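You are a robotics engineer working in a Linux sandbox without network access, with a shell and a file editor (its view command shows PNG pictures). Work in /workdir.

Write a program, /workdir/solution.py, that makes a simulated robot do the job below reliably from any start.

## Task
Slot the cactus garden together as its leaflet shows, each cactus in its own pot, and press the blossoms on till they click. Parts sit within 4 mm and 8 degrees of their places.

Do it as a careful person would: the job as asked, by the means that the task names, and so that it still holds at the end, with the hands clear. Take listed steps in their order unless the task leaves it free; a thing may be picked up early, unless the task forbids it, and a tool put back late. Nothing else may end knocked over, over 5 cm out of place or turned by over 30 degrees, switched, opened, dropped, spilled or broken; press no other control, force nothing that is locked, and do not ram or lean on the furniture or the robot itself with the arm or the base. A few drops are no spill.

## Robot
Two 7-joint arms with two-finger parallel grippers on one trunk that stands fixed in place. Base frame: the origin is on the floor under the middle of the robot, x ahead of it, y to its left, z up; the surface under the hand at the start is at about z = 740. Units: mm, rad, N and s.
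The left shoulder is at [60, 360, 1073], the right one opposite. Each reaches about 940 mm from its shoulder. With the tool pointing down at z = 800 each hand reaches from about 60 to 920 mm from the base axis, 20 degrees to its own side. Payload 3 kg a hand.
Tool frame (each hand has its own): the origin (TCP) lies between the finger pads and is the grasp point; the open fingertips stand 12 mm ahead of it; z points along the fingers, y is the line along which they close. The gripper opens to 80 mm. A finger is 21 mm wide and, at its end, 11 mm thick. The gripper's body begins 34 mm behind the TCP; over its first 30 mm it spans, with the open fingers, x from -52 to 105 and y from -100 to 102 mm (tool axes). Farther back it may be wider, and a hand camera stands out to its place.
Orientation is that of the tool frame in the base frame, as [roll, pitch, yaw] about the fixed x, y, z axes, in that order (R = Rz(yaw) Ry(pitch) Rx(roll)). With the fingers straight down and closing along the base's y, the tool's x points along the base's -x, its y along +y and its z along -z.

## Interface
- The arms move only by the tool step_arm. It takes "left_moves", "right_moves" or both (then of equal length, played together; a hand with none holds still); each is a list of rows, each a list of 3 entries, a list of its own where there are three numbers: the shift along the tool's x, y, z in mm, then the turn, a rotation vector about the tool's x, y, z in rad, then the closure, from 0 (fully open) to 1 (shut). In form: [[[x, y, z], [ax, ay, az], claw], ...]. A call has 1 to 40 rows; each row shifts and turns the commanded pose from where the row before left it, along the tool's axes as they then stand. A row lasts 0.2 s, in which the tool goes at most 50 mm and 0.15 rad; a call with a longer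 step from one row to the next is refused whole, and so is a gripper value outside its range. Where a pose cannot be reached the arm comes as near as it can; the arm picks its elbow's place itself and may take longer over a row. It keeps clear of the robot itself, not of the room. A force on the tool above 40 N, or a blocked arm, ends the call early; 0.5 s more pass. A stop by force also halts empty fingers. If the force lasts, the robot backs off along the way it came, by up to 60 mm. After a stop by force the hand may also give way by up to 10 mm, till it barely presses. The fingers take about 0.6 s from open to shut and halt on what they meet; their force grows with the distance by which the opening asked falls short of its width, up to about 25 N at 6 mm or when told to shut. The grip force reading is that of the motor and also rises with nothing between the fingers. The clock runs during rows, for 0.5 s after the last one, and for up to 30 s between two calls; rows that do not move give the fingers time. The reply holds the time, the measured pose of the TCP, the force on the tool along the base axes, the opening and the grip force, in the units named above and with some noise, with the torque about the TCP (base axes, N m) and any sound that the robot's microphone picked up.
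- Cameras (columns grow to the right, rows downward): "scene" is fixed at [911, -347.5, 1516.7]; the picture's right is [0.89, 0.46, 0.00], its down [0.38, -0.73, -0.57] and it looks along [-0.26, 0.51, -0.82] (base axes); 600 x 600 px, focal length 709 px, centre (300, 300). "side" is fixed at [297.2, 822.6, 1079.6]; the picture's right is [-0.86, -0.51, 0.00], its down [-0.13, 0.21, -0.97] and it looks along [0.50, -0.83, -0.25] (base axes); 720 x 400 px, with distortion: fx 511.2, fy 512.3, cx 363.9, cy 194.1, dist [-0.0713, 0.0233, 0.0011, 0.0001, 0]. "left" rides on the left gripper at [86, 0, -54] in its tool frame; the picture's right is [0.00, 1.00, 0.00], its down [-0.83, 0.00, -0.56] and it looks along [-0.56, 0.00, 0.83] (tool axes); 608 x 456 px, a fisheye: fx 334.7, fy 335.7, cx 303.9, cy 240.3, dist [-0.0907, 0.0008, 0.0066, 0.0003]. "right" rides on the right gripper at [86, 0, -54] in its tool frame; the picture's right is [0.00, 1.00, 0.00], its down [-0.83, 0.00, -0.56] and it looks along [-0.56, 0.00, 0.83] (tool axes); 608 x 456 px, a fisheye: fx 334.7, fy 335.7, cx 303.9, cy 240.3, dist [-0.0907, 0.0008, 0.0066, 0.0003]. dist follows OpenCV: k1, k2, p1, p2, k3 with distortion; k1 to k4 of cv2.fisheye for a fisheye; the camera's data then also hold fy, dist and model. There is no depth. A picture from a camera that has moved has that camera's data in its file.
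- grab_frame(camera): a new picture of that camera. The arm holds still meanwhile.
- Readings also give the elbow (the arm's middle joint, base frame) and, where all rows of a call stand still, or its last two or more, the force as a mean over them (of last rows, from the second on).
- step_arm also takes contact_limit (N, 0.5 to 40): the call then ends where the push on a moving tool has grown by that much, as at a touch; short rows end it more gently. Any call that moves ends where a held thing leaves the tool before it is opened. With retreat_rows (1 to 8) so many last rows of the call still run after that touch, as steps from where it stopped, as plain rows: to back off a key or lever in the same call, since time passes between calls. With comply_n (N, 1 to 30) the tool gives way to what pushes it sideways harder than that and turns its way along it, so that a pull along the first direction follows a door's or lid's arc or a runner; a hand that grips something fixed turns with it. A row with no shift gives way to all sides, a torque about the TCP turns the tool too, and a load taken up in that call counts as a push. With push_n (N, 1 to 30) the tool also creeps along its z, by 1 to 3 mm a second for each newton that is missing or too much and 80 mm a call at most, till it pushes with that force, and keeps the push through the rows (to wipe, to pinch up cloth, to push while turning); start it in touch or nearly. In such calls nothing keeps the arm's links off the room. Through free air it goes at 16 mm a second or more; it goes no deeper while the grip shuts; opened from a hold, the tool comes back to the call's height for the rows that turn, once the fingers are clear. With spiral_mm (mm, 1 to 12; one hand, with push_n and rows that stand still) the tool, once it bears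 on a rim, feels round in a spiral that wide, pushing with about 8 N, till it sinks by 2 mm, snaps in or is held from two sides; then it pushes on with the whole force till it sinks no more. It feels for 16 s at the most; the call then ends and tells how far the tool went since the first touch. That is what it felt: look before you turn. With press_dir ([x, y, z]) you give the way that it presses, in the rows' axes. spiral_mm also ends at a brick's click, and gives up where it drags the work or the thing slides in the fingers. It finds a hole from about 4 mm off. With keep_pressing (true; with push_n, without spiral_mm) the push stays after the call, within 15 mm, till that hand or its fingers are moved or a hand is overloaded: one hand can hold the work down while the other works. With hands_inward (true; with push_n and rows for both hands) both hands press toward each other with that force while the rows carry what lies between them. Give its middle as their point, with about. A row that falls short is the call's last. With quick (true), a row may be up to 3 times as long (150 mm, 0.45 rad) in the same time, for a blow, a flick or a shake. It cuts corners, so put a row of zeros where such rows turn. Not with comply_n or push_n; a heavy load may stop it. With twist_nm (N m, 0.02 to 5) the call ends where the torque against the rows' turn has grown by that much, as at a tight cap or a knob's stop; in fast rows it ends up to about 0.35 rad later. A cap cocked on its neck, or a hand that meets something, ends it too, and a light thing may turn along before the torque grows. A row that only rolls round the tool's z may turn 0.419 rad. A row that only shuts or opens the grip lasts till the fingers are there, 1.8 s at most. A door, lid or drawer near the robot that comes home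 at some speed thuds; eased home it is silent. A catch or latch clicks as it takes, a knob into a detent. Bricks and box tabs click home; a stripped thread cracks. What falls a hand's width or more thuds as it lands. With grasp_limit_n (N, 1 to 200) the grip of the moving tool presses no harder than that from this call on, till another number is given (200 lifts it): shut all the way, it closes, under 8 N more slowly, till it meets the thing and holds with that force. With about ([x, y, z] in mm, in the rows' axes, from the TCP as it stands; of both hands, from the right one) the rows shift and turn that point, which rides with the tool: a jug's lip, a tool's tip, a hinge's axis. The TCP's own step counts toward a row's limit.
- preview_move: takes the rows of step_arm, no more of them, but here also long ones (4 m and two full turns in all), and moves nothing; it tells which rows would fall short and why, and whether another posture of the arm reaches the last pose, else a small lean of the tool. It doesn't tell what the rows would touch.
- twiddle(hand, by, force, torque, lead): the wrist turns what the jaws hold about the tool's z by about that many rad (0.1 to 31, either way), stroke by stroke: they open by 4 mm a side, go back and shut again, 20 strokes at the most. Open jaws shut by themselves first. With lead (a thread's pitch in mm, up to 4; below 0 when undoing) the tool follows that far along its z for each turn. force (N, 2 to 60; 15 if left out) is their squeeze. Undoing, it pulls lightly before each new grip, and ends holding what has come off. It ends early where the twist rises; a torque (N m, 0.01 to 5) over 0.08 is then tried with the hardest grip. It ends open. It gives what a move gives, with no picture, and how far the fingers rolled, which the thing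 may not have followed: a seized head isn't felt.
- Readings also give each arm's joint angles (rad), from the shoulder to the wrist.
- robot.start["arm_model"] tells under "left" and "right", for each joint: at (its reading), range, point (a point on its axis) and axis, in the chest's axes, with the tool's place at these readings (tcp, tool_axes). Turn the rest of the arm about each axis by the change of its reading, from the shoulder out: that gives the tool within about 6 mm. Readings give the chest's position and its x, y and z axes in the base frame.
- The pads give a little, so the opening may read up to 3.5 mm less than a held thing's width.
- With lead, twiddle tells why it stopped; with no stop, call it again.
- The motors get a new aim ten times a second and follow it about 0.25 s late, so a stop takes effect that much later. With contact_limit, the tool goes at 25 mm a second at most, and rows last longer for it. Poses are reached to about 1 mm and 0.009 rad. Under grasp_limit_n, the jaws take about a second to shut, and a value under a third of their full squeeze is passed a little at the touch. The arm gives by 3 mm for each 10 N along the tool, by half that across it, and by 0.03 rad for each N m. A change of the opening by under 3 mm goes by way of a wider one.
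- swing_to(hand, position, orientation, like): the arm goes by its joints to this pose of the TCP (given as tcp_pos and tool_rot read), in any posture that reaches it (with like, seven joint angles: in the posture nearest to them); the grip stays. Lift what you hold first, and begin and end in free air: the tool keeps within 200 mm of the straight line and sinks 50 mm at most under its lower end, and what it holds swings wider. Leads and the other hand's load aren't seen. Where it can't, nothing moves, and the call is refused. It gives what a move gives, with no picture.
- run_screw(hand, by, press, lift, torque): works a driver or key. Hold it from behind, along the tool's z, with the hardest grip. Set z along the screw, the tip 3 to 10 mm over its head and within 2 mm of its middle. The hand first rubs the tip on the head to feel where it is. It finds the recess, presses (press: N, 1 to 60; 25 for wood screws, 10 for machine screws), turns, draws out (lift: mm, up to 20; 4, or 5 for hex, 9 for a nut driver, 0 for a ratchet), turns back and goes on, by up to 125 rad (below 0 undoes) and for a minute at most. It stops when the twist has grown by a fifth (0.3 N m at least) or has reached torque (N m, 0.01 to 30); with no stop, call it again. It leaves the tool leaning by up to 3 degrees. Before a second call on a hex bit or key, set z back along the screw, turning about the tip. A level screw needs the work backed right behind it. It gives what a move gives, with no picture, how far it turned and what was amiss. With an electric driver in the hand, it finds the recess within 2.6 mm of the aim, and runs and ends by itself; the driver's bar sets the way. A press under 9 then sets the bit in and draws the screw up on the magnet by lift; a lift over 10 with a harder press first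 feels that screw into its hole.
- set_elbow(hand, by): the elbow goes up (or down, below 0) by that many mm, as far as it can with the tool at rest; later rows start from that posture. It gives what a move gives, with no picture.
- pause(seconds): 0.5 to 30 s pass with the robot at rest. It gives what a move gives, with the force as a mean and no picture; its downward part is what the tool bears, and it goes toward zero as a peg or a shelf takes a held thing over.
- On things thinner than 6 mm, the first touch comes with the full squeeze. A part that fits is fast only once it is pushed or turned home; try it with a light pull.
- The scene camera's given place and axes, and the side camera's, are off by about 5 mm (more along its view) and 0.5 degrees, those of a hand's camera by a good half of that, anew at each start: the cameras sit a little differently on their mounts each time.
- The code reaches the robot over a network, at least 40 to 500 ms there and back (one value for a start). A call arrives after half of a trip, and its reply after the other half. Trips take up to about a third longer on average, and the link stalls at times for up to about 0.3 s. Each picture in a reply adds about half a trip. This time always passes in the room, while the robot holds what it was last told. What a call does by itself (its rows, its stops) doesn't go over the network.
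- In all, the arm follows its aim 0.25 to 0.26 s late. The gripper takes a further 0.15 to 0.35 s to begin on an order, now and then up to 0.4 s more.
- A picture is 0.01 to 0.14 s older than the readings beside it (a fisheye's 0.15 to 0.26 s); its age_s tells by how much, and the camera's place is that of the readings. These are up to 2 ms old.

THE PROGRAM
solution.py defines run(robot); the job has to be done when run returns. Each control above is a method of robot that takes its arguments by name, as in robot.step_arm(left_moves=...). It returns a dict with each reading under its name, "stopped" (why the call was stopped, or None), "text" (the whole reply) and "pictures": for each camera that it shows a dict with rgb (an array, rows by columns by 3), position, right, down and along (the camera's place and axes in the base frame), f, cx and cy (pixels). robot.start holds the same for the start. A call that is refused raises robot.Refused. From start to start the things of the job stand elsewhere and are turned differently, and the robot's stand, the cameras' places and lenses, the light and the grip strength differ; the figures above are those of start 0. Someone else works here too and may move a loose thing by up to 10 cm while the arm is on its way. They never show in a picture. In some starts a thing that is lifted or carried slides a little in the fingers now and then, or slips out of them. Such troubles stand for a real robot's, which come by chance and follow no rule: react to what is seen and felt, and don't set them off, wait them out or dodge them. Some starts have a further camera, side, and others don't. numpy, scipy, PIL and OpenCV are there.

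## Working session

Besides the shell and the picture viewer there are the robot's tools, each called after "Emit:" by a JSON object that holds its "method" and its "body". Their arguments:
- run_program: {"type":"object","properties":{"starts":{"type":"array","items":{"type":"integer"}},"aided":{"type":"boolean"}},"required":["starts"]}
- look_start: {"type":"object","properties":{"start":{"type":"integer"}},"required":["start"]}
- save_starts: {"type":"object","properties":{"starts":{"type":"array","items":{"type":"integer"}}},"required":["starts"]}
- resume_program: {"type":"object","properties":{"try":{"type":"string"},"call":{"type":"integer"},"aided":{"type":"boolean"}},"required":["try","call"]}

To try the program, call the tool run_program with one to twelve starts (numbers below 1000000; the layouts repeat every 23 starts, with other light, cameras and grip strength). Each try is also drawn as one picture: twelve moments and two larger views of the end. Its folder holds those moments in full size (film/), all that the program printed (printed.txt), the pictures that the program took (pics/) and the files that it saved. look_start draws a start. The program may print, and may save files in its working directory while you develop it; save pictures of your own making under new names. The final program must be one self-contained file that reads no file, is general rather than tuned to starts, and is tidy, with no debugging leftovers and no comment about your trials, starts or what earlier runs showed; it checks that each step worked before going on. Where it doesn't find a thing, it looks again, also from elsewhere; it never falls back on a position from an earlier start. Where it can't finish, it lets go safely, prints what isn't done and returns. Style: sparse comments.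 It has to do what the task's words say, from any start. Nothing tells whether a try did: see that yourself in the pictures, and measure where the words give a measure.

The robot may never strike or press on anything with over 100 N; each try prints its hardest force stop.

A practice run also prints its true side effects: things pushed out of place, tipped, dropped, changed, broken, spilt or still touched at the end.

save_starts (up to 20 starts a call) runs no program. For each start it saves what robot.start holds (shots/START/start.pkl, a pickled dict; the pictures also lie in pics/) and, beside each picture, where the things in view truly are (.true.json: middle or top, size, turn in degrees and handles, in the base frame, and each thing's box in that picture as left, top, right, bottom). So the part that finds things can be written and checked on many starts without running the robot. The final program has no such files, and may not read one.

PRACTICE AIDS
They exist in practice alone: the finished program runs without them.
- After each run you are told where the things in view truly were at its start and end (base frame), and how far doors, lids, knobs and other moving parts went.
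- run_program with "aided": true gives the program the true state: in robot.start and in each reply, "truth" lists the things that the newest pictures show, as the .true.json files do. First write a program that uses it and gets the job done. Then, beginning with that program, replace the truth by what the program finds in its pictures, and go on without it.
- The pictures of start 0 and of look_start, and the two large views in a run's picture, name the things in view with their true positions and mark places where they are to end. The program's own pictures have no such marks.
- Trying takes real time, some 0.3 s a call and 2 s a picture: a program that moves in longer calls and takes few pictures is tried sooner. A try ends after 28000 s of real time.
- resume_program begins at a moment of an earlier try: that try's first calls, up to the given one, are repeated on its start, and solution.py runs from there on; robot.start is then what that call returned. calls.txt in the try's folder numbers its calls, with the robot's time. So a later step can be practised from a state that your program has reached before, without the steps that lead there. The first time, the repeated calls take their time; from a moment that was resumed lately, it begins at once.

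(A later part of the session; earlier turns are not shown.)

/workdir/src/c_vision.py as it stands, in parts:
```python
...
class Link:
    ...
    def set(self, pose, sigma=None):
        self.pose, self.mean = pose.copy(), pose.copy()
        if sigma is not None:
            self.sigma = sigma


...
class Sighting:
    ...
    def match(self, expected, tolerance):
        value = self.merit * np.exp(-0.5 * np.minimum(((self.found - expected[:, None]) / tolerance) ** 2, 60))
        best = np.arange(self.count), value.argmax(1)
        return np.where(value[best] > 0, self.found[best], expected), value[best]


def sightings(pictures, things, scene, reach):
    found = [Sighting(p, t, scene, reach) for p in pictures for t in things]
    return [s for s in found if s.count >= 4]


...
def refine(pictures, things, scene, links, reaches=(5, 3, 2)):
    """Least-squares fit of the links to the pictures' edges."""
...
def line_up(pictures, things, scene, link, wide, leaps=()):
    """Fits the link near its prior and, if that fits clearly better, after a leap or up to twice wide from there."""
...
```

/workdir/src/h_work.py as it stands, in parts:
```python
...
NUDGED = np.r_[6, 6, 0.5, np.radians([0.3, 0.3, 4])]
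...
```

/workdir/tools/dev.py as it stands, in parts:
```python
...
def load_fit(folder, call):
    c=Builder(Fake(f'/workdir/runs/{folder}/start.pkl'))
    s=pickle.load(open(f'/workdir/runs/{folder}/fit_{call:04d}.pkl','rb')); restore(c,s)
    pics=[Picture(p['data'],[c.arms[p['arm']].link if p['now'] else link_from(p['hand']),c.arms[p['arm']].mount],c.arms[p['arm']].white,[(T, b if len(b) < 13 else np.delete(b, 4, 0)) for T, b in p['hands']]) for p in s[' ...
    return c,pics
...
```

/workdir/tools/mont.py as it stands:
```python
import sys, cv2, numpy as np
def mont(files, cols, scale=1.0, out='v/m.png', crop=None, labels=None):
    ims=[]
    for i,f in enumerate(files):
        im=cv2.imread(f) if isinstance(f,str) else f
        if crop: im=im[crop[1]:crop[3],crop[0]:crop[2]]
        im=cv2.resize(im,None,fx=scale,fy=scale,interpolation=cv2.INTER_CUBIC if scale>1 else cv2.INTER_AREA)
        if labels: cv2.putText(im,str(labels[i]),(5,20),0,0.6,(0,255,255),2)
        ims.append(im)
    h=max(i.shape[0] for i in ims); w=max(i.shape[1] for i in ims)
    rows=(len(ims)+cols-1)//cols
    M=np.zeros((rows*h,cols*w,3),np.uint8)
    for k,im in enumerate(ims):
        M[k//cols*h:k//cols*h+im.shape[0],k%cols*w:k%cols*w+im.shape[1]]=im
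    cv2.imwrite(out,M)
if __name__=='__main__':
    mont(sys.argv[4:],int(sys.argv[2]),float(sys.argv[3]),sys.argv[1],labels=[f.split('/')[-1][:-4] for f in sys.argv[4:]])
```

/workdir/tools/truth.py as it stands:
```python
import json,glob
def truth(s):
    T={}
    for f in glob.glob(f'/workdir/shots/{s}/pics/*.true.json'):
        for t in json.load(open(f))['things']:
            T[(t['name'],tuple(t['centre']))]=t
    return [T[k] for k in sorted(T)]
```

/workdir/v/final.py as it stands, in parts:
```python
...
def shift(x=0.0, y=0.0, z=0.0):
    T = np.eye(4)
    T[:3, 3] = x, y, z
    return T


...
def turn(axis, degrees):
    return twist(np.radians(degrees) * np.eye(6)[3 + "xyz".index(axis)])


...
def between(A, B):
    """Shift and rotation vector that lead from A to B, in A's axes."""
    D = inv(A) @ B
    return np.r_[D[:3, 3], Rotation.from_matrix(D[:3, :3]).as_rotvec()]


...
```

Emit:
{"method": "run_program", "body": {"starts": [104,105,102], "aided": true}}

```text
start 104: the program ran to its end; ended at 1532 s after 592 calls; force stops 0; side effects: none; picture: runs/038_start104/film.png
truly, at the start (base frame, mm): garden base middle [705.0, 35.0, 748.0], turned -90.0 degrees; picket fence middle [608.0, 35.0, 780.0], turned -90.0 degrees; yellow sign middle [583.0, 284.0, 768.0], turned -87.0 degrees; blue pot middle [802.0, -110.0, 756.0], turned -89.0 degrees; broad round cactus half middle [633.0, 286.0, 789.0], turned -87.0 degrees; pegged round cactus half middle [703.0, -145.0, 793.0], turned -1.0 degrees; orange pot middle [807.0, 130.0, 756.0], turned -96.0 degrees; broad tall cactus half middle [763.0, 294.0, 801.0], turned -87.0 degrees; pegged tall cactus half middle [701.0, -226.0, 806.0], turned -1.0 degrees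; cream pot middle [812.0, 35.0, 756.0], turned -90.0 degrees; broad paddle cactus half middle [698.0, 290.0, 793.0], turned -87.0 degrees; pegged paddle cactus half middle [702.0, -187.0, 796.0], turned -1.0 degrees; pink blossom middle [628.0, -145.0, 769.0], turned -1.0 degrees; pink blossom middle [626.0, -225.0, 769.0], turned -1.0 degrees; pink blossom middle [590.0, -184.0, 769.0], turned -1.0 degrees; slotted block middle [673.0, 289.0, 751.0], turned -87.0 degrees
truly, at the end (base frame, mm): garden base middle [705.0, 35.0, 748.0], turned -90.0 degrees; picket fence middle [749.0, 35.0, 780.0], turned -90.0 degrees; yellow sign middle [661.0, 34.0, 762.0], turned 90.0 degrees; blue pot middle [704.0, 123.0, 766.0], turned -90.0 degrees; broad round cactus half middle [704.0, 124.0, 801.0], turned -90.0 degrees; pegged round cactus half middle [704.0, 124.0, 805.0], turned 0.0 degrees; orange pot middle [704.0, 35.0, 766.0], turned -90.0 degrees; broad tall cactus half middle [704.0, 36.0, 813.0], turned -90.0 degrees; pegged tall cactus half middle [704.0, 36.0, 818.0], turned -180.0 degrees; cream pot middle [704.0, -54.0, 766.0], turned -90.0 degrees; broad paddle cactus half middle [704.0, -54.0, 805.0], turned -90.0 degrees; pegged paddle cactus half middle [704.0, -54.0, 808.0], turned -179.0 degrees; pink blossom middle [704.0, -54.0, 859.0], turned 1.0 degrees; pink blossom middle [704.0, 124.0, 853.0], turned 119.0 degrees; pink blossom middle [704.0, 36.0, 879.0], turned 0.0 degrees; steel roller middle [655.0, -410.0, 761.0], turned -90.0 degrees
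Trying again: the pegged round is not to be seen in its place
Trying again: the sign is not to be seen in its place
The cactus garden is complete.
calls 592 rss 408 cpu 625

start 105: the program ran to its end; ended at 1366 s after 603 calls; force stops 0; side effects: none; picture: runs/038_start105/film.png
truly, at the start (base frame, mm): garden base middle [703.0, 35.0, 748.0], turned -88.0 degrees; picket fence middle [597.0, 62.0, 780.0], turned -95.0 degrees; yellow sign middle [602.0, 259.0, 768.0], turned -95.0 degrees; blue pot middle [806.0, -101.0, 756.0], turned -89.0 degrees; broad round cactus half middle [651.0, 254.0, 789.0], turned -95.0 degrees; pegged round cactus half middle [724.0, -160.0, 793.0], turned -11.0 degrees; orange pot middle [805.0, 134.0, 756.0], turned -86.0 degrees; broad tall cactus half middle [781.0, 242.0, 801.0], turned -95.0 degrees; pegged tall cactus half middle [708.0, -240.0, 806.0], turned -11.0 degrees; cream pot middle [806.0, 4.0, 756.0], turned -78.0 degrees; broad paddle cactus half middle [716.0, 248.0, 793.0], turned -95.0 degrees; pegged paddle cactus half middle [716.0, -201.0, 796.0], turned -11.0 degrees; pink blossom middle [650.0, -148.0, 769.0], turned -11.0 degrees; pink blossom middle [635.0, -226.0, 769.0], turned -11.0 degrees; pink blossom middle [606.0, -180.0, 769.0], turned -11.0 degrees; slotted block middle [667.0, -192.0, 753.0], turned -101.0 degrees
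truly, at the end (base frame, mm): garden base middle [704.0, 35.0, 748.0], turned -88.0 degrees; picket fence middle [748.0, 37.0, 780.0], turned -88.0 degrees; yellow sign middle [660.0, 33.0, 762.0], turned -88.0 degrees; blue pot middle [702.0, 123.0, 766.0], turned -88.0 degrees; broad round cactus half middle [701.0, 123.0, 801.0], turned 91.0 degrees; pegged round cactus half middle [702.0, 123.0, 805.0], turned -178.0 degrees; orange pot middle [703.0, 35.0, 766.0], turned 92.0 degrees; broad tall cactus half middle [703.0, 36.0, 813.0], turned 92.0 degrees; pegged tall cactus half middle [704.0, 35.0, 818.0], turned -178.0 degrees; cream pot middle [706.0, -53.0, 766.0], turned 92.0 degrees; broad paddle cactus half middle [706.0, -52.0, 805.0], turned -88.0 degrees; pegged paddle cactus half middle [706.0, -52.0, 808.0], turned 2.0 degrees; pink blossom middle [702.0, 123.0, 853.0], turned 65.0 degrees; pink blossom middle [703.0, 35.0, 879.0], turned 4.0 degrees; pink blossom middle [706.0, -52.0, 859.0], turned 2.0 degrees; steel roller middle [655.0, -410.0, 761.0], turned -90.0 degrees
Trying again: the blossom 1 has slipped out of the hand
The cactus garden is complete.
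calls 603 rss 521 cpu 624

start 102: the program ran to its end; ended at 1210 s after 501 calls; force stops 0; side effects: none; picture: runs/038_start102/film.png
truly, at the start (base frame, mm): garden base middle [580.0, -219.0, 748.0], turned -45.0 degrees; picket fence middle [484.0, -264.0, 780.0], turned -46.0 degrees; yellow sign middle [352.0, -132.0, 768.0], turned -36.0 degrees; blue pot middle [844.0, -319.0, 756.0], turned 144.0 degrees; broad round cactus half middle [381.0, -92.0, 789.0], turned -36.0 degrees; pegged round cactus half middle [718.0, -318.0, 793.0], turned 45.0 degrees; orange pot middle [530.0, 103.0, 756.0], turned -126.0 degrees; broad tall cactus half middle [458.0, 14.0, 801.0], turned -36.0 degrees; pegged tall cactus half middle [775.0, -375.0, 806.0], turned 45.0 degrees; cream pot middle [608.0, -115.0, 756.0], turned -44.0 degrees; broad paddle cactus half middle [420.0, -39.0, 793.0], turned -36.0 degrees; pegged paddle cactus half middle [747.0, -347.0, 796.0], turned 45.0 degrees; pink blossom middle [666.0, -372.0, 769.0], turned 45.0 degrees; pink blossom middle [723.0, -428.0, 769.0], turned 45.0 degrees; pink blossom middle [668.0, -426.0, 769.0], turned 45.0 degrees; cactus garden leaflet middle [748.0, -51.0, 873.0], turned -45.0 degrees
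truly, at the end (base frame, mm): garden base middle [579.0, -220.0, 748.0], turned -45.0 degrees; picket fence middle [610.0, -188.0, 780.0], turned -45.0 degrees; yellow sign middle [547.0, -251.0, 762.0], turned 135.0 degrees; blue pot middle [517.0, -158.0, 766.0], turned -45.0 degrees; broad round cactus half middle [517.0, -159.0, 801.0], turned 135.0 degrees; pegged round cactus half middle [516.0, -159.0, 805.0], turned 45.0 degrees; orange pot middle [578.0, -219.0, 766.0], turned -45.0 degrees; broad tall cactus half middle [578.0, -219.0, 813.0], turned -45.0 degrees; pegged tall cactus half middle [578.0, -220.0, 818.0], turned 45.0 degrees; cream pot middle [641.0, -283.0, 766.0], turned 135.0 degrees; broad paddle cactus half middle [641.0, -282.0, 805.0], turned 135.0 degrees; pegged paddle cactus half middle [642.0, -283.0, 808.0], turned 45.0 degrees; pink blossom middle [516.0, -159.0, 853.0], turned -66.0 degrees; pink blossom middle [642.0, -283.0, 859.0], turned 45.0 degrees; pink blossom middle [578.0, -220.0, 879.0], turned 46.0 degrees; fence block middle [484.0, -264.0, 748.0], turned -46.0 degrees
Trying again: no way to the place of the orange pot
Not done: sign
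calls 501 rss 456 cpu 543
```

```bash
cd /workdir; grep -v FIRST runs/038_start104/moves.txt | head -80 | cut -c1-100 | awk '{print}' | head -30; grep -n -B6 -A22 TROUBLE runs/038_start104/log.txt | cut -c1-200
```

```text
1 pink blossom [628.0, -145.0, 769.0] yaw -1.0 tilt 0
1 pink blossom [626.0, -225.0, 769.0] yaw -1.0 tilt 0
1 pink blossom [590.0, -184.0, 769.0] yaw -1.0 tilt 0
17 slotted block [652.0, -186.0, 753.0] yaw -91.0 tilt 0
40 cream pot [798.0, 48.0, 756.0] yaw -90.0 tilt 0
55 picket fence [607.0, 34.0, 806.0] yaw -90.0 tilt 0
56 picket fence [609.0, 34.0, 830.0] yaw -90.0 tilt 0
57 picket fence [749.0, 35.0, 815.0] yaw -90.0 tilt 0
61 picket fence [747.0, 34.0, 798.0] yaw -90.0 tilt 2
68 picket fence [750.0, 34.0, 794.0] yaw -90.0 tilt 2
69 picket fence [751.0, 34.0, 790.0] yaw -90.0 tilt 0
71 picket fence [749.0, 35.0, 781.0] yaw -90.0 tilt 1
88 blue pot [802.0, -111.0, 780.0] yaw -90.0 tilt 0
89 blue pot [802.0, -109.0, 805.0] yaw -90.0 tilt 0
91 blue pot [802.0, -111.0, 862.0] yaw -90.0 tilt 0
92 blue pot [704.0, 123.0, 863.0] yaw -91.0 tilt 1
93 blue pot [705.0, 123.0, 798.0] yaw -91.0 tilt 1
97 blue pot [705.0, 122.0, 779.0] yaw -90.0 tilt 1
101 blue pot [705.0, 123.0, 775.0] yaw -90.0 tilt 1
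104 blue pot [705.0, 123.0, 766.0] yaw -90.0 tilt 1
109 slotted block [673.0, 289.0, 751.0] yaw -87.0 tilt 0
120 cream pot [800.0, 47.0, 781.0] yaw -90.0 tilt 0
121 cream pot [799.0, 47.0, 806.0] yaw -90.0 tilt 0
123 cream pot [799.0, 48.0, 862.0] yaw -90.0 tilt 0
124 cream pot [704.0, -49.0, 863.0] yaw -90.0 tilt 13
125 cream pot [705.0, -50.0, 803.0] yaw -90.0 tilt 13
130 cream pot [704.0, -49.0, 782.0] yaw -90.0 tilt 13
137 cream pot [705.0, -50.0, 771.0] yaw -90.0 tilt 13
138 cream pot [705.0, -53.0, 766.0] yaw -90.0 tilt 0
154 orange pot [809.0, 129.0, 780.0] yaw -96.0 tilt 0
179- slip [ 0.69 -0.01  1.39  0.06  0.1   0.22] off [ -0.13   0.71 114.44  -0.93   0.19  -0.4 ] True
180-  agree [0.48 0.55]
181- slip [0.61 0.01 2.17 0.08 0.16 0.23] off [-1.31  0.09 93.5  -0.08  0.08 -0.32] True
182-#353 hover pegged round t=914 cpu=429
183- insert [0. 0.] 0.58 True 
184-  agree [0.17]
185:TROUBLE the pegged round is not to be seen in its place
186-#359 trouble t=926 cpu=432
187-  look for pegged round None [0.23 0.23 0.17 0.17 0.16 0.14] [705.33 122.4  754.12] 2
188-  closer 0.56 [704.92 125.01 782.58] 2
189-pegged round [-0.9  0.2  0.5] -0.0 tilt 3
190-pegged round l w5 t1 y-179 e0/24 r13,11 s52,49 c7 
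191-  agree [0.36]
192-  agree [0.49]
193- pick [ 0.97 -1.61 -0.43 -0.72 -0.57 -0.28] [0.35, 0.46]
194- width 4.7 5.0 [0.4, 0.6, 0.0]
195-pegged round l w5 t1 y0 e0/24 r30,10 s52,55 c3 HELD
196-  agree [0.47 0.45]
197- slip [-1.13  0.03  0.7  -0.05 -0.59  0.42] off [ -0.58   2.82 115.03   0.62   0.34   0.12] True
198-  agree [0.46 0.48]
199- slip [-1.3   0.02  0.38  0.03 -0.38  0.52] off [ 0.43 -0.57 95.84 -0.49 -0.23 -0.03] True
200-#401 hover pegged round t=1054 cpu=488
201- insert [0. 0.] -5.37 False 
202-  agree [0.43]
203- placed [ 0.12 -0.19 -0.01  0.2   0.21  0.41]
204-base [ 0.4 -1.1 -0.1] -0.0; pegged round [ 0.6 -0.7  0.1] -0.4
205-#407 pegged round done t=1066 cpu=491
206-blossom 0 r w22 t7 y-149 e0/0 r2,6 s57,20 c15 
207-  agree [0.47]
--
268- slip [-0.46 -0.09 -0.95  0.07  1.11  0.17] off [ 0.95 -0.64 14.11 -0.12  1.62 -0.26] True
269-#534 hover sign t=1364 cpu=575
270- insert [0. 0.] 9.58 True 
271- insert [0.6 0. ] 1.38 True 
272-  wide sign [1.   1.06] [-1.65  0.09  7.62 -0.48 -5.7  -0.38]
273-  agree [0.26]
274:TROUBLE the sign is not to be seen in its place
275-#541 trouble t=1374 cpu=577
276-  look for sign None [0.69] [659.72  34.71 745.53] 4
277-sign [-0.3  0.7 -1. ] 0.0
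278-base [-0.6  0.2  0. ] 0.2; sign [-0.3  0.7 -1. ] 0.0
279-#553 sign done t=1398 cpu=578
280- inspect fence 0.47 [-5.38 -0.04 -0.04  0.14  0.5   0.12]
281-  wide blue pot [1.   3.02] [-5.77 -1.76  0.35 -3.43  0.16 -1.  ]
282- inspect blue pot 0.35 [-5.91 -1.55  0.79 -3.42 -0.24  0.3 ]
283- inspect cream pot 0.59 [  -5.45   -0.86    0.77    0.51    0.41 -179.44]
284-  wide orange pot [1.   1.64] [-5.14  0.04  1.49  0.48 -0.83  0.91]
285- inspect orange pot 0.55 [-5.95  0.71  2.05  0.47 -0.51  0.95]
286- inspect broad round 0.49 [-0.74 -0.68 -0.35  0.59  0.92 -0.2 ]
287- inspect broad tall 0.47 [-0.13  0.62 -3.   -0.14  0.8  -0.9 ]
288- inspect broad paddle 0.48 [  0.55   0.35  -0.56  -0.78  -0.59 179.38]
289- inspect pegged round 0.32 [   1.      0.23   -0.11    2.72   -0.14 -179.32]
290- inspect pegged tall 0.38 [ 0.11  0.03  1.17 -0.18 -0.23  0.31]
291- inspect pegged paddle 0.35 [  -0.24   -0.07   -0.22   -0.02   -0.12 -179.08]
292- inspect blossom 0 0.44 [-0.1  -0.44 -0.06  0.43 -0.84 59.06]
293- inspect blossom 1 0.41 [   0.18   -0.07   -0.42   -0.44   -0.02 -120.03]
294- inspect blossom 2 0.44 [  -0.56    0.11   -0.13    1.09    0.47 -119.38]
295-  wide sign [1.   2.92] [-5.62 -1.29 -1.9  -1.96 -0.   -0.19]
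296- inspect sign 0.63 [-6.39 -1.57 -1.83 -1.81  3.89 -0.32]
```

```bash
cd /workdir && tail -60 runs/038_start102/log.txt | cut -c1-200
```

```text
#429 hover blossom 1 t=1046 cpu=495
 insert [0. 0.] 9.74 True 
 insert [1.3 0. ] 2.01 True heard: snap
  agree [0.48]
 placed [ 0.32 -0.33  0.03  0.18  1.54  0.22]
base [-0.5 -0.1  0.6] 0.1; blossom 1 [-0.4  0.4  0.7] 29.2
#436 blossom 1 done t=1056 cpu=498
blossom 2 r w22 t0 y135 e0/0 r3,10 s54,54 c6 
  agree [0.46]
  agree [0.5]
 pick [ 0.98  0.23  0.35 -0.09 -0.32  0.04] [0.42, 0.48]
 width 23.4 22 [-0.4, 0.2, -0.4]
 in hand 23.4 [ 0.99 -0.52  1.    1.05  1.23  0.66] [0.38 0.38 0.38 0.38 0.38]
blossom 2 r w24 t1 y134 e0/0 r30,10 s60,53 c0 HELD
  agree [0.31 0.37]
 slip [-0.71 -0.05  0.6   0.17 -0.86  0.15] off [-1.05 -0.63 32.41  0.76  1.07  0.41] True
  agree [0.31 0.4 ]
 slip [-0.8  -0.06  0.59  0.15 -0.2   0.04] off [-0.52 -0.32 12.19 -0.14 -0.14 -0.15] True
#461 hover blossom 2 t=1106 cpu=509
 insert [0. 0.] -1.27 True heard: snap
  agree [0.48]
 placed [-0.24 -0.23 -0.09  0.03  0.75 -0.08]
base [-0.2  0.1  0.5] 0.1; blossom 2 [-0.9  0.1  0.5] -29.9
#467 blossom 2 done t=1114 cpu=512
sign r w66 t52 y-134 e0/0 r5,4 s51,32 c10 
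  agree [0.47]
  agree [0.62]
 pick [-1.67  0.17 -0.25 -0.08  1.14 -0.08] [0.46, 0.6]
 width 65.0 66 [0.2, -0.5, -0.3]
sign r w66 t52 y-134 e0/0 r21,4 s50,32 c3 HELD
  agree [0.4  0.24]
 slip [ 0.16 -0.05 -1.26 -0.13 -0.79  0.15] off [ 1.8  -0.32 35.39 -0.06 -0.71 -0.15] True
  agree [0.39 0.27]
 slip [-0.14 -0.1  -1.11 -0.17  0.58  0.14] off [-0.63  0.64 14.86  0.14  1.33 -0.1 ] True
#493 hover sign t=1177 cpu=526
 insert [0. 0.] 0.2 True 
  wide sign [1.   1.14] [  6.83   0.44 -11.39   2.2   -0.06   0.72]
  agree [0.48]
 placed [  7.09   0.45 -11.21   2.2    0.37   0.76]
sign NONE 
base [0.7 1.3 0.7] 0.3; sign [ -3.4  -3.9 -11.3] 1.0
#499 sign done t=1185 cpu=528
sign NONE 
base [0.7 1.3 0.7] 0.3; sign [ -3.4  -3.9 -11.3] 1.0
#499 sign done t=1185 cpu=530
sign NONE 
base [0.7 1.3 0.7] 0.3; sign [ -3.4  -3.9 -11.3] 1.0
#499 sign done t=1185 cpu=532
sign NONE 
base [0.7 1.3 0.7] 0.3; sign [ -3.4  -3.9 -11.3] 1.0
#499 sign done t=1185 cpu=535
sign NONE 
base [0.7 1.3 0.7] 0.3; sign [ -3.4  -3.9 -11.3] 1.0
#499 sign done t=1185 cpu=537
sign NONE 
base [0.7 1.3 0.7] 0.3; sign [ -3.4  -3.9 -11.3] 1.0
#499 sign done t=1185 cpu=540
sign NONE 
base [0.7 1.3 0.7] 0.3; sign [ -3.4  -3.9 -11.3] 1.0
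#499 sign done t=1185 cpu=542
```

```bash
cd /workdir && sed -n 36,82p runs/037_start104/calls.txt | tr '\n' ';'; python3 - <<'E'
from PIL import Image
ims=[Image.open('/workdir/runs/037_start104/pics/%s.png'%n).convert('RGB') for n in ('038_right','044_left','047_left','054_left','060_left','065_left')]
W=Image.new('RGB',(608*3,456*2))
for i,m in enumerate(ims): W.paste(m,(i%3*608,i//3*456))
W.save('/workdir/v/a.png')
E
head -30 runs/038_start104/log.txt | cut -c1-220
```

```text
36 101.7 s swing_to;37 102.0 s grab_frame;38 105.8 s step_arm;39 108.3 s step_arm;40 110.8 s step_arm;41 113.2 s step_arm;42 113.6 s grab_frame;43 145.6 s step_arm;44 154.4 s swing_to;45 158.0 s swing_to;46 158.3 s grab_frame;47 161.6 s step_arm;48 165.1 s swing_to;49 166.3 s swing_to;50 166.6 s grab_frame;51 171.0 s step_arm;52 173.0 s step_arm;53 174.2 s step_arm;54 175.6 s step_arm;55 177.6 s step_arm;56 179.2 s step_arm;57 181.8 s swing_to;58 185.9 s swing_to;59 186.3 s grab_frame;60 186.8 s grab_frame;61 191.3 s step_arm;62 192.5 s step_arm;63 192.9 s grab_frame;64 193.4 s grab_frame;65 197.4 s step_arm;66 198.6 s step_arm;67 198.9 s preview_move;68 201.5 s step_arm;69 203.6 s step_arm;70 206.5 s step_arm;71 209.1 s step_arm;72 211.2 s step_arm;73 213.8 s step_arm;74 216.5 s step_arm;75 219.1 s step_arm;76 221.8 s step_arm;77 224.4 s step_arm;78 227.4 s step_arm;79 230.1 s step_arm;80 232.7 s step_arm;81 235.3 s step_arm;82 237.0 s step_arm;leaflet [847.04  83.76 744.  ] 1.0 [ 859.19 -615.13  744.  ] [0.34, 0.05]
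leaflet [846.69  86.72 744.05] 0.34 [ 850.72 -603.26  744.05] [0.5, 0.09]
find pegged paddle [0.37, 0.17] [ 701.97 -186.96  743.95]
base [-0.1  0.1  0.1] -0.0; fence [0.  0.1 0.3] 0.0; broad round [-0.2  0.8 -0.2] 0.3; broad tall [-0.2  0.2  0.1] 0.1; broad paddle [-0.1  0.6 -0.3] 0.5; pegged round [-0.2  0.3  0.2] -0.2; pegged tall [-0.2  0.   0.3] 
#30 surveyed t=58 cpu=66
blue pot r w53 t7 y0 e0/0 r7,3 s27,13 c11 
cream pot l w0 t25 y-119 e0/0 r13,17 s31,38 c28 SLIDE [-14  14] 
  agree [0.48]
  agree [0.59]
 pick [-0.3   0.17 -0.21 -0.12  0.06 -0.32] [0.46, 0.58]
 touch [ 1.13 -0.53  0.51] False
  agree [0.63]
 slid [ 0.67  1.02  0.51 -0.03  0.01 -0.2 ] 
cream pot l w53 t15 y0 e13/5 r6,4 s16,44 c22 
orange pot l w53 t0 y0 e0/0 r5,14 s13,43 c9 
blue pot r w53 t7 y0 e0/0 r7,3 s27,13 c11 
cream pot l w53 t15 y0 e13/5 r6,4 s16,44 c22 
orange pot l w53 t0 y0 e0/0 r5,14 s13,43 c9 
fence l w5 t0 y-90 e0/0 r20,7 s59,27 c1 
  agree [0.52]
  agree [0.59]
 pick [ 0.17  0.01 -0.09  0.02 -0.1  -0.04] [0.51, 0.58]
 width 4.7 5.0 [-0.1, 0.9, 0.4]
fence l w5 t0 y-90 e0/0 r30,7 s65,27 c1 HELD
  agree [0.58 0.65]
 slip [-0.75  0.11  0.11 -0.01 -0.05  0.2 ] off [ 0.03 -0.32 35.03  0.05  0.1  -0.1 ] True
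  agree [0.61 0.6 ]
 slip [-0.72  0.1  -0.32  0.   -0.13  0.21] off [-0.61 -0.66 17.67  1.74 -0.02 -0.04] True
#66 hover fence t=202 cpu=178
 insert [0. 0.] 12.42 True 
```

View /workdir/v/a.png

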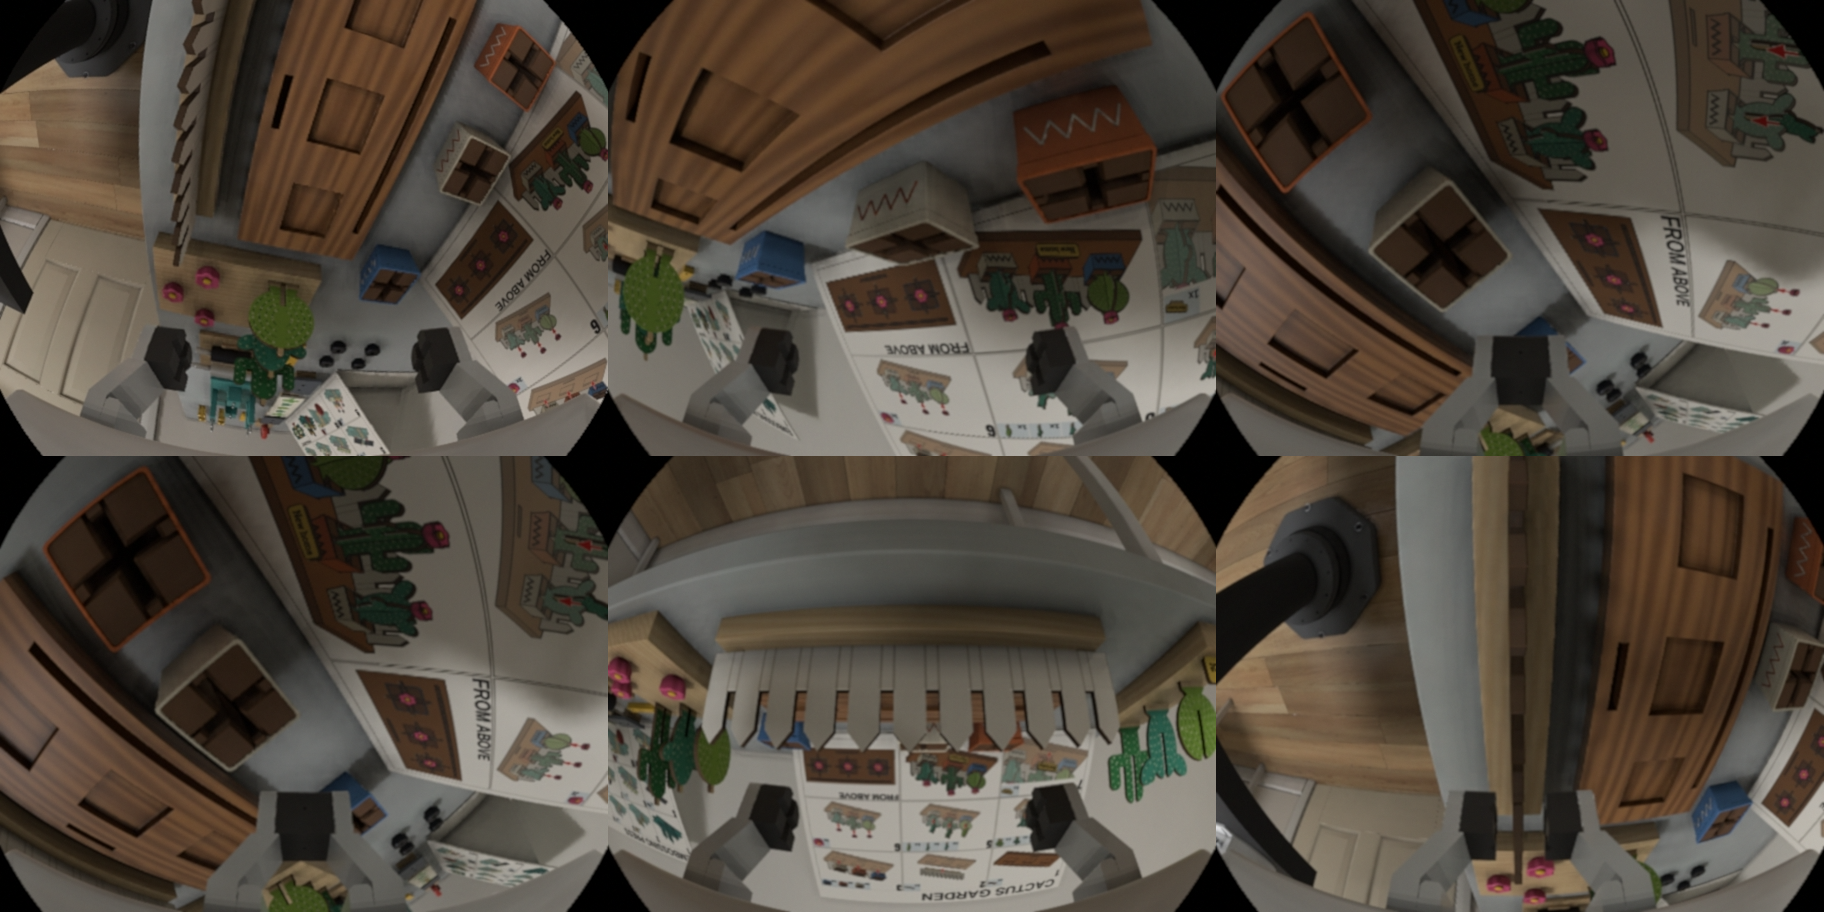

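```bash
cd /workdir && python3 - <<'E'
import glob,re
import numpy as np
n=0
for f in sorted(glob.glob('runs/*/moves.txt')):
    last={}; n+=1
    log=open(f.replace('moves','log')).read()
    for l in open(f):
        m=re.match(r'(\d+) (.*) \[(.*)\] yaw (\S+) tilt (\S+)',l)
        c,name,p,yaw,tilt=int(m[1]),m[2],np.array(eval(m[3])),float(m[4]),float(m[5])
        if name in last and 'blossom' not in name and name!='slotted block':
            c0,q,y0,t0,first=last[name]
            d=np.linalg.norm(p-q)
            if d>8 and abs(p[2]-q[2])<1.5 and tilt<3 and t0<3 and (first or name in('garden base','fence block')) and not ('pot' in name and name+' l w0' in log or name+' r w0' in log):
                print(f.split('/')[1],c,name,q,'->',p,round(d),yaw-y0)
        last[name]=(c,p,yaw,tilt,'FIRST' in l)
print(n)
E
grep -l "seems to have been moved" runs/*/printed.txt
```

```text
019_start12 97 orange pot [807. 130. 756.] -> [796. 183. 756.] 54 -3.0
019_start20 37 orange pot [882. 237. 756.] -> [924. 231. 756.] 42 -2.0
020_start16 73 orange pot [807. 134. 756.] -> [816. 131. 756.] 9 -24.0
020_start19 73 broad round cactus half [660. 281. 789.] -> [652. 284. 789.] 9 0.0
021_start0 4 garden base [705. 135. 748.] -> [712. 120. 748.] 17 0.0
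021_start0 4 picket fence [616. 134. 780.] -> [616. 107. 780.] 27 0.0
021_start0 9 garden base [712. 120. 748.] -> [716.  58. 748.] 62 8.0
021_start0 9 pegged round cactus half [730. -37. 793.] -> [738. -91. 793.] 55 6.0
021_start0 9 orange pot [804. 232. 756.] -> [808. 180. 756.] 52 18.0
021_start0 9 pegged paddle cactus half [732. -79. 796.] -> [ 744. -133.  796.] 55 6.0
runs/035_start36/printed.txtTraceback (most recent call last):
  File "<stdin>", line 6, in <module>
FileNotFoundError: [Errno 2] No such file or directory: 'runs/022_start19/log.txt'
```

```bash
cd /workdir && python3 - <<'E'
import glob,re,os
import numpy as np
n=0
for f in sorted(glob.glob('runs/*/moves.txt')):
    last={}
    if not os.path.exists(f.replace('moves','log')) or f<'runs/022': continue
    log=open(f.replace('moves','log')).read(); n+=1
    for l in open(f):
        m=re.match(r'(\d+) (.*) \[(.*)\] yaw (\S+) tilt (\S+)',l)
        c,name,p,yaw,tilt=int(m[1]),m[2],np.array(eval(m[3])),float(m[4]),float(m[5])
        if name in last and 'blossom' not in name and name!='slotted block':
            c0,q,y0,t0,first=last[name]
            d=np.linalg.norm(p-q)
            if d>8 and abs(p[2]-q[2])<1.5 and tilt<3 and t0<3 and (first or name in('garden base','fence block')) and not ('pot' in name and name+' l w0' in log or name+' r w0' in log):
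                print(f.split('/')[1],c,name,q,'->',p,round(d),yaw-y0)
        last[name]=(c,p,yaw,tilt,'FIRST' in l)
print(n)
E
cat runs/0[23]*/printed.txt | grep Trying | sed -E 's/(blue|orange|cream|round|tall|paddle|left|right|[0-9]) ?//g' | sort | uniq -c | sort -rn
```

```text
023_start0 7 orange pot [804. 232. 756.] -> [805. 199. 756.] 33 1.0
030_start23 70 thumb nut [ 815. -192.  747.] -> [ 870. -192.  747.] 55 0.0
030_start30 32 cream pot [812. -15. 756.] -> [805.  44. 756.] 59 -1.0
030_start37 36 thumb nut [ 815. -242.  747.] -> [ 870. -242.  747.] 55 0.0
032_start31 42 blue pot [ 812. -103.  756.] -> [822. -98. 756.] 11 22.0
033_start31 42 blue pot [ 812. -103.  756.] -> [820. -99. 757.] 9 22.0
034_start31 42 blue pot [ 812. -103.  756.] -> [ 802. -107.  756.] 11 22.0
035_start36 240 garden base [703.  35. 748.] -> [703.  14. 748.] 21 1.0
036_start39 32 blue pot [805. -49. 756.] -> [816. -78. 756.] 31 0.0
60
     29 Trying again: no way to the place of the sign
     27 Trying again: the pot is not as it was in the hand
     18 Trying again: the pot has slipped out of the hand
     13 Trying again: no way to the place of the pot
     12 Trying again: the pot was not where it had been
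      8 Trying again: the pegged has slipped out of the hand
      8 Trying again: the fence won't go in
      8 Trying again: the broad has slipped out of the hand
      8 Trying again: missed the broad 
      6 Trying again: the pot won't go in
      6 Trying again: the blossom has slipped out of the hand
      4 Trying again: the pot stands otherwise than was thought
      4 Trying again: the hand can't line up the pot
      4 Trying again: the fingers missed the top of the pot
      3 Trying again: the sign has slipped out of the hand
      3 Trying again: the sign doesn't seem to sit 
      3 Trying again: the pot is not to be seen in its place
      3 Trying again: the hand was stopped on its way: stopped (hand): the held thing the tool; the commanded pose is now the measured one
      3 Trying again: the fingers met something at the pot
      3 Trying again: the blossom stands otherwise than was thought
      3 Trying again: the blossom is not to be seen in its place
      2 Trying again: the sign won't go in
      2 Trying again: the sign is not to be seen in its place
      2 Trying again: the pegged was not where it had been
      2 Trying again: the pegged stands otherwise than was thought
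      2 Trying again: the fingers met something at the sign
      2 Trying again: the fingers met something at the broad 
      2 Trying again: the broad is not to be seen in its place
      2 Trying again: the broad had to be set down
      2 Trying again: missed the pegged 
      1 Trying again: the sign had to be set down
      1 Trying again: the pot did not come free
      1 Trying again: the pegged is not to be seen in its place
      1 Trying again: the hand did not get hold of the blossom 
      1 Trying again: the hand can't line up the sign
      1 Trying again: the hand can't line up the pegged 
      1 Trying again: the hand can't line up the blossom 
      1 Trying again: the fingers met something at the pegged 
      1 Trying again: the fingers met something at the blossom 
      1 Trying again: the fence is not to be seen in its place
      1 Trying again: the fence has slipped out of the hand
      1 Trying again: the broad stands closer to something than was thought
      1 Trying again: the blossom had to be set down
      1 Trying again: the base seems to have been moved
      1 Trying again: no way to the sign
      1 Trying again: missed the sign
      1 Trying again: missed the blossom 
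```

```bash
cd /workdir && cat tools/dev.py; ls runs/038_start104 | tr '\n' ' '; df -h /workdir | tail -1; ls runs
```

```text
import sys, json, glob, pickle, time
sys.path.insert(0,'/workdir/tools')
import numpy as np, cv2
np.set_printoptions(precision=2, suppress=True, linewidth=200)
for f in sorted(glob.glob('/workdir/src/*.py')):
    exec(compile(open(f).read(), f, 'exec'))
from mont import mont
import cam as camtool
from truth import truth
def cam_pose(d):
    T=np.eye(4); T[:3,:4]=np.column_stack([d['right'],d['down'],d['along'],d['position']])
    u,_,v=np.linalg.svd(T[:3,:3]); T[:3,:3]=u@v
    return T
def overlay(pic, things, scene, scale=3, crop=None, gain=1.5, reach=3):
    im=np.clip(pic.data['rgb'][:,:,::-1].astype(np.float32)*gain,0,255).astype(np.uint8)
    im=cv2.resize(im,None,fx=scale,fy=scale,interpolation=cv2.INTER_CUBIC)
    alluv=[]
    for s in sightings([pic],things,scene,reach):
        f,v=s.match(np.zeros(s.count),1.0)
        alluv.append(s.uv)
        for uv,val in zip(s.uv,v):
            c=(0,255,0) if val>0.35 else (0,255,255) if val>0.12 else (0,0,255)
            cv2.circle(im,tuple(np.rint(((uv+0.5)*scale-0.5)*16).astype(int)),16 if scale>1.5 else 8,c,-1,cv2.LINE_AA,4)
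    if crop=='auto' and alluv:
        a=np.vstack(alluv); crop=(max(0,int(a[:,0].min())-15),max(0,int(a[:,1].min())-15),int(a[:,0].max())+15,int(a[:,1].max())+15)
    if crop and crop!='auto': im=im[int(crop[1]*scale):int(crop[3]*scale),int(crop[0]*scale):int(crop[2]*scale)]
    return im
exec(open('/workdir/exp/dbg.py').read())
class Fake:
    Refused=Exception
    def __init__(s,f):
        s.start=pickle.load(open(f,'rb')); s.start.setdefault('arm_model',pickle.load(open('/workdir/runs/017_start0/start.pkl','rb'))['arm_model'])
def load_fit(folder, call):
    c=Builder(Fake(f'/workdir/runs/{folder}/start.pkl'))
    s=pickle.load(open(f'/workdir/runs/{folder}/fit_{call:04d}.pkl','rb')); restore(c,s)
    pics=[Picture(p['data'],[c.arms[p['arm']].link if p['now'] else link_from(p['hand']),c.arms[p['arm']].mount],c.arms[p['arm']].white,[(T, b if len(b) < 13 else np.delete(b, 4, 0)) for T, b in p['hands']]) for p in s['pics']]
    return c,pics
def load_mark(folder, call):
    c=Builder(Fake(f'/workdir/runs/{folder}/start.pkl'))
    s=pickle.load(open(f'/workdir/runs/{folder}/mark_{call:04d}.pkl','rb')); restore(c,s)
    return c,s
calls.txt film film.png fit_0030.pkl fit_0034.pkl fit_0037.pkl fit_0042.pkl fit_0046.pkl fit_0050.pkl fit_0060.pkl fit_0064.pkl fit_0075.pkl fit_0080.pkl fit_0083.pkl fit_0096.pkl fit_0100.pkl fit_0108.pkl fit_0112.pkl fit_0115.pkl fit_0129.pkl fit_0133.pkl fit_0141.pkl fit_0146.pkl fit_0149.pkl fit_0162.pkl fit_0166.pkl fit_0174.pkl fit_0178.pkl fit_0181.pkl fit_0193.pkl fit_0197.pkl fit_0205.pkl fit_0209.pkl fit_0212.pkl fit_0224.pkl fit_0228.pkl fit_0236.pkl fit_0240.pkl fit_0243.pkl fit_0254.pkl fit_0258.pkl fit_0266.pkl fit_0270.pkl fit_0273.pkl fit_0285.pkl fit_0289.pkl fit_0297.pkl fit_0301.pkl fit_0304.pkl fit_0315.pkl fit_0319.pkl fit_0327.pkl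 fit_0332.pkl fit_0335.pkl fit_0347.pkl fit_0351.pkl fit_0359.pkl fit_0378.pkl fit_0381.pkl fit_0384.pkl fit_0395.pkl fit_0399.pkl fit_0407.pkl fit_0413.pkl fit_0416.pkl fit_0429.pkl fit_0433.pkl fit_0441.pkl fit_0446.pkl fit_0449.pkl fit_0461.pkl fit_0465.pkl fit_0473.pkl fit_0477.pkl fit_0480.pkl fit_0492.pkl fit_0496.pkl fit_0504.pkl fit_0509.pkl fit_0512.pkl fit_0524.pkl fit_0528.pkl fit_0532.pkl fit_0541.pkl fit_0553.pkl fit_0559.pkl fit_0565.pkl fit_0571.pkl fit_0579.pkl fit_0585.pkl fit_0591.pkl log.txt mark_0030.pkl mark_0066.pkl mark_0075.pkl mark_0102.pkl mark_0108.pkl mark_0135.pkl mark_0141.pkl mark_0168.pkl mark_0174.pkl mark_0199.pkl mark_0205.pkl mark_0230.pkl mark_0236.pkl mark_0260.pkl mark_0266.pkl mark_0291.pkl mark_0297.pkl mark_0321.pkl mark_0327.pkl mark_0353.pkl mark_0359.pkl mark_0401.pkl mark_0407.pkl mark_0435.pkl mark_0441.pkl mark_0467.pkl mark_0473.pkl mark_0498.pkl mark_0504.pkl mark_0534.pkl mark_0541.pkl mark_0553.pkl moves.txt pics printed.txt replies.txt solution.py start.pkl /dev/vda        252G   10G   72G  13% /
003_start0
004_start0
005_start0
006_start0
007_start0
008_start0
009_start0
010_start0
011_start10
011_start14
011_start3
011_start7
012_start0
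013_start0
014_start0
015_start0
016_start0
017_start0
018_start0
019_start1
019_start10
019_start12
019_start2
019_start20
019_start5
020_start1
020_start10
020_start16
020_start19
020_start2
020_start5
021_start0
022_start19
023_start0
024_start1
024_start10
024_start16
024_start2
024_start22
024_start5
025_start1
025_start10
025_start16
025_start2
025_start22
025_start5
026_start0
027_start0
028_start11
028_start3
028_start4
028_start6
028_start8
028_start9
029_start13
029_start17
029_start18
029_start2
029_start20
029_start9
030_start23
030_start24
030_start26
030_start28
030_start30
030_start37
030_start38
030_start44
031_start25
031_start27
031_start29
031_start31
031_start33
031_start34
032_start25
032_start27
032_start29
032_start31
032_start33
032_start34
033_start27
033_start31
034_start27
034_start31
035_start27
035_start35
035_start36
035_start39
035_start40
035_start41
035_start42
035_start43
036_start39
036_start40
036_start41
036_start42
036_start43
036_start45
037_start100
037_start101
037_start102
037_start103
037_start104
037_start105
038_start102
038_start104
038_start105
```

```bash
cd /workdir && cat > tools/moved.py <<'E'
exec(open('/workdir/tools/dev.py').read())
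keep=lambda *a:None; log=lambda *a:None
def both(pics,thing,scene):
    seen=sightings(pics,[thing],scene,2); out=[]
    ax=thing.shape.size.argmax()
    for sel in (lambda s: np.ones(s.count), lambda s: np.abs(s.edges[:,3+ax])<0.7):
        b=sum((s.weight*sel(s))@s.match(np.zeros(s.count),1.0)[1] for s in seen); n=sum((s.weight*sel(s)).sum() for s in seen)
        out+=[(b+1.5)/(n+5),n]
    return out
rng=np.random.default_rng(0)
for folder in sys.argv[1:]:
    L=open(f'/workdir/runs/{folder}/log.txt').read()
    for m in re.finditer(r'#(\d+) hover (fence|\w+ pot|sign)',L):
        calls=sorted(int(f[-8:-4]) for f in glob.glob(f'/workdir/runs/{folder}/fit_*.pkl'))
        call=max(c for c in calls if c<int(m[1]))
        c,pics=load_fit(folder,call); base=c.things['base']; P=base.pose
        row=[both(pics,base,c.scene)]
        ds=[rng.choice([-1,1])*d for d in (rng.uniform(15,40),rng.uniform(40,80),88)]
        for d in ds:
            base.link.set(P@shift(rng.uniform(-5,5),d)@turn('z',rng.uniform(-2,2)))
            line_up(pics,[base],c.scene,base.link,NUDGED); refine(pics,[base],c.scene,[base.link])
            row.append(both(pics,base,c.scene)+[between(P,base.pose)[1]])
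        print(folder,m[2].ljust(10),len(pics),'true %.2f %.2f n%3d'%(row[0][0],row[0][2],row[0][3]),*['| %4d %.2f %.2f'%(r[4],r[0],r[2]) for r in row[1:]],flush=True)
E
export OMP_NUM_THREADS=1 OPENBLAS_NUM_THREADS=1; (python3 tools/moved.py 038_start104 038_start105 038_start102 036_start39 > v/m1.txt 2>&1 &) ; time python3 tools/moved.py 036_start41 036_start42 036_start43 036_start45 > v/m2.txt 2>&1; sleep 5; cat v/m1.txt v/m2.txt
```

```text
038_start104 fence      2 true 0.60 0.61 n109 |  -31 0.37 0.11 |  -48 0.33 0.10 |  -87 0.44 0.37
038_start104 blue pot   2 true 0.59 0.55 n112 |  -38 0.21 0.13 |  -39 0.24 0.12 |   88 0.31 0.27
038_start104 cream pot  2 true 0.60 0.65 n109 |  -22 0.26 0.07 |  -43 0.23 0.15 |  -88 0.37 0.33
038_start104 orange pot 2 true 0.53 0.64 n 99 |   31 0.25 0.07 |   65 0.22 0.11 |  -87 0.24 0.21
038_start104 sign       2 true 0.28 0.26 n 86 |   40 0.18 0.08 |   54 0.18 0.07 |  -86 0.19 0.10
038_start105 cream pot  2 true 0.73 0.66 n175 |  -18 0.46 0.04 |  -72 0.42 0.17 |   88 0.57 0.41
038_start105 fence      2 true 0.55 0.55 n 95 |   38 0.35 0.14 |  -45 0.30 0.14 |   87 0.39 0.36
038_start105 blue pot   2 true 0.65 0.69 n 91 |  -36 0.27 0.13 |   52 0.24 0.14 |  -88 0.45 0.39
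038_start105 cream pot  2 true 0.41 0.63 n 81 |   33 0.19 0.14 |   85 0.22 0.20 |  -88 0.22 0.38
038_start105 orange pot 2 true 0.37 0.67 n 43 |  -32 0.21 0.08 |  -75 0.15 0.10 |  -88 0.16 0.14
038_start105 sign       2 true 0.26 0.28 n 95 |   42 0.20 0.06 |   49 0.22 0.10 |  -86 0.17 0.10
038_start102 fence      2 true 0.58 0.57 n 58 |   26 0.37 0.06 |  -57 0.27 0.07 |   87 0.49 0.33
038_start102 blue pot   2 true 0.67 0.69 n132 |   34 0.29 0.12 |   61 0.27 0.09 |  -88 0.51 0.47
038_start102 cream pot  2 true 0.37 0.44 n 81 |  -21 0.24 0.08 |  -48 0.21 0.08 |   88 0.28 0.30
038_start102 orange pot 2 true 0.58 0.69 n 77 |  -25 0.28 0.06 |  -53 0.22 0.06 |  -87 0.24 0.11
038_start102 sign       2 true 0.27 0.30 n 89 |    0 0.26 0.29 |  -57 0.19 0.13 |   87 0.14 0.07
036_start39 blue pot   2 true 0.65 0.58 n 65 |   17 0.48 0.10 |  -67 0.45 0.07 |   87 0.52 0.38
036_start39 cream pot  2 true 0.66 0.62 n118 |   26 0.40 0.10 |   88 0.50 0.38 |   88 0.51 0.39
036_start39 fence      2 true 0.55 0.57 n 84 |  -42 0.27 0.10 |  -52 0.25 0.07 |  -87 0.24 0.26
036_start39 blue pot   2 true 0.45 0.61 n123 |   21 0.23 0.12 |  -47 0.22 0.16 |   88 0.25 0.26
036_start39 cream pot  2 true 0.30 0.56 n 53 |   21 0.22 0.26 |   60 0.12 0.06 |  -88 0.16 0.24
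036_start39 orange pot 2 true 0.50 0.64 n110 |    0 0.50 0.64 |  -48 0.15 0.06 |   87 0.25 0.23
036_start39 sign       2 true 0.41 0.56 n 79 |   32 0.20 0.09 |  -47 0.17 0.07 |   87 0.22 0.25
036_start41 cream pot  2 true 0.62 0.61 n150 |  -31 0.36 0.06 |  -46 0.35 0.14 |  -88 0.44 0.37
036_start41 fence      2 true 0.64 0.66 n130 |  -41 0.34 0.14 |  -41 0.34 0.15 |   88 0.49 0.43
036_start41 blue pot   2 true 0.42 0.63 n 49 |  -22 0.23 0.18 |  -37 0.18 0.15 |  -86 0.19 0.15
036_start41 cream pot  2 true 0.62 0.75 n114 |   31 0.28 0.08 |   70 0.26 0.13 |  -88 0.36 0.24
036_start41 orange pot 2 true 0.54 0.67 n107 |   39 0.24 0.08 |   55 0.23 0.08 |  -88 0.25 0.25
036_start41 sign       2 true 0.43 0.57 n 77 |    0 0.43 0.57 |  -72 0.17 0.07 |   74 0.23 0.19
036_start42 blue pot   2 true 0.70 0.59 n146 |   35 0.36 0.06 |  -46 0.38 0.09 |   88 0.47 0.36
036_start42 cream pot  2 true 0.54 0.51 n122 |  -39 0.27 0.06 |   55 0.26 0.08 |  -87 0.40 0.34
036_start42 fence      2 true 0.62 0.57 n 77 |   30 0.33 0.07 |   76 0.24 0.11 |  -87 0.27 0.29
036_start42 blue pot   2 true 0.48 0.68 n 96 |  -30 0.22 0.10 |  -88 0.28 0.30 |  -88 0.28 0.30
036_start42 cream pot  2 true 0.40 0.66 n 76 |   36 0.18 0.14 |   50 0.18 0.16 |  -87 0.21 0.31
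036_start42 orange pot 2 true 0.55 0.63 n108 |   22 0.33 0.18 |  -57 0.21 0.07 |   87 0.29 0.23
036_start42 sign       2 true 0.29 0.32 n 86 |   33 0.18 0.07 |   58 0.19 0.17 |  -87 0.17 0.09
036_start42 sign       2 true 0.31 0.35 n 78 |  -21 0.20 0.10 |  -49 0.21 0.11 |   88 0.22 0.20
036_start43 cream pot  2 true 0.65 0.60 n163 |  -33 0.36 0.08 |  -47 0.32 0.10 |  -88 0.44 0.38
036_start43 fence      2 true 0.52 0.52 n 98 |   18 0.39 0.08 |  -55 0.26 0.08 |   87 0.39 0.34
036_start43 blue pot   2 true 0.59 0.67 n 98 |   18 0.27 0.07 |  -66 0.23 0.06 |   88 0.34 0.37
036_start43 cream pot  2 true 0.48 0.69 n 79 |   27 0.25 0.05 |   78 0.25 0.10 |   87 0.29 0.23
036_start43 orange pot 2 true 0.41 0.52 n 54 |  -41 0.23 0.07 |  -54 0.20 0.06 |  -87 0.26 0.22
036_start43 sign       2 true 0.33 0.31 n 92 |   22 0.24 0.09 |  -48 0.22 0.10 |   88 0.23 0.17
036_start45 cream pot  2 true 0.64 0.65 n151 |   21 0.38 0.07 |   59 0.33 0.09 |  -88 0.42 0.44
036_start45 fence      2 true 0.54 0.59 n 91 |  -21 0.35 0.08 |  -45 0.28 0.12 |   88 0.36 0.35
036_start45 fence      2 true 0.53 0.58 n 90 |   33 0.30 0.05 |  -45 0.27 0.10 |   88 0.35 0.36
036_start45 fence      2 true 0.54 0.60 n111 |  -34 0.30 0.10 |  -87 0.37 0.34 |  -87 0.37 0.34
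036_start45 orange pot 2 true 0.45 0.62 n120 |  -33 0.18 0.07 |   44 0.19 0.17 |  -88 0.24 0.32
036_start45 blue pot   2 true 0.51 0.44 n 74 |  -24 0.29 0.12 |   87 0.19 0.22 |  -87 0.22 0.14
036_start45 cream pot  2 true 0.51 0.63 n 87 |   39 0.21 0.07 |   41 0.20 0.05 |  -88 0.26 0.20
036_start45 sign       2 true 0.24 0.26 n 91 |    0 0.24 0.26 |  -67 0.16 0.09 |   87 0.17 0.10
real	0m42.709s
user	0m41.498s
sys	0m0.510s
```

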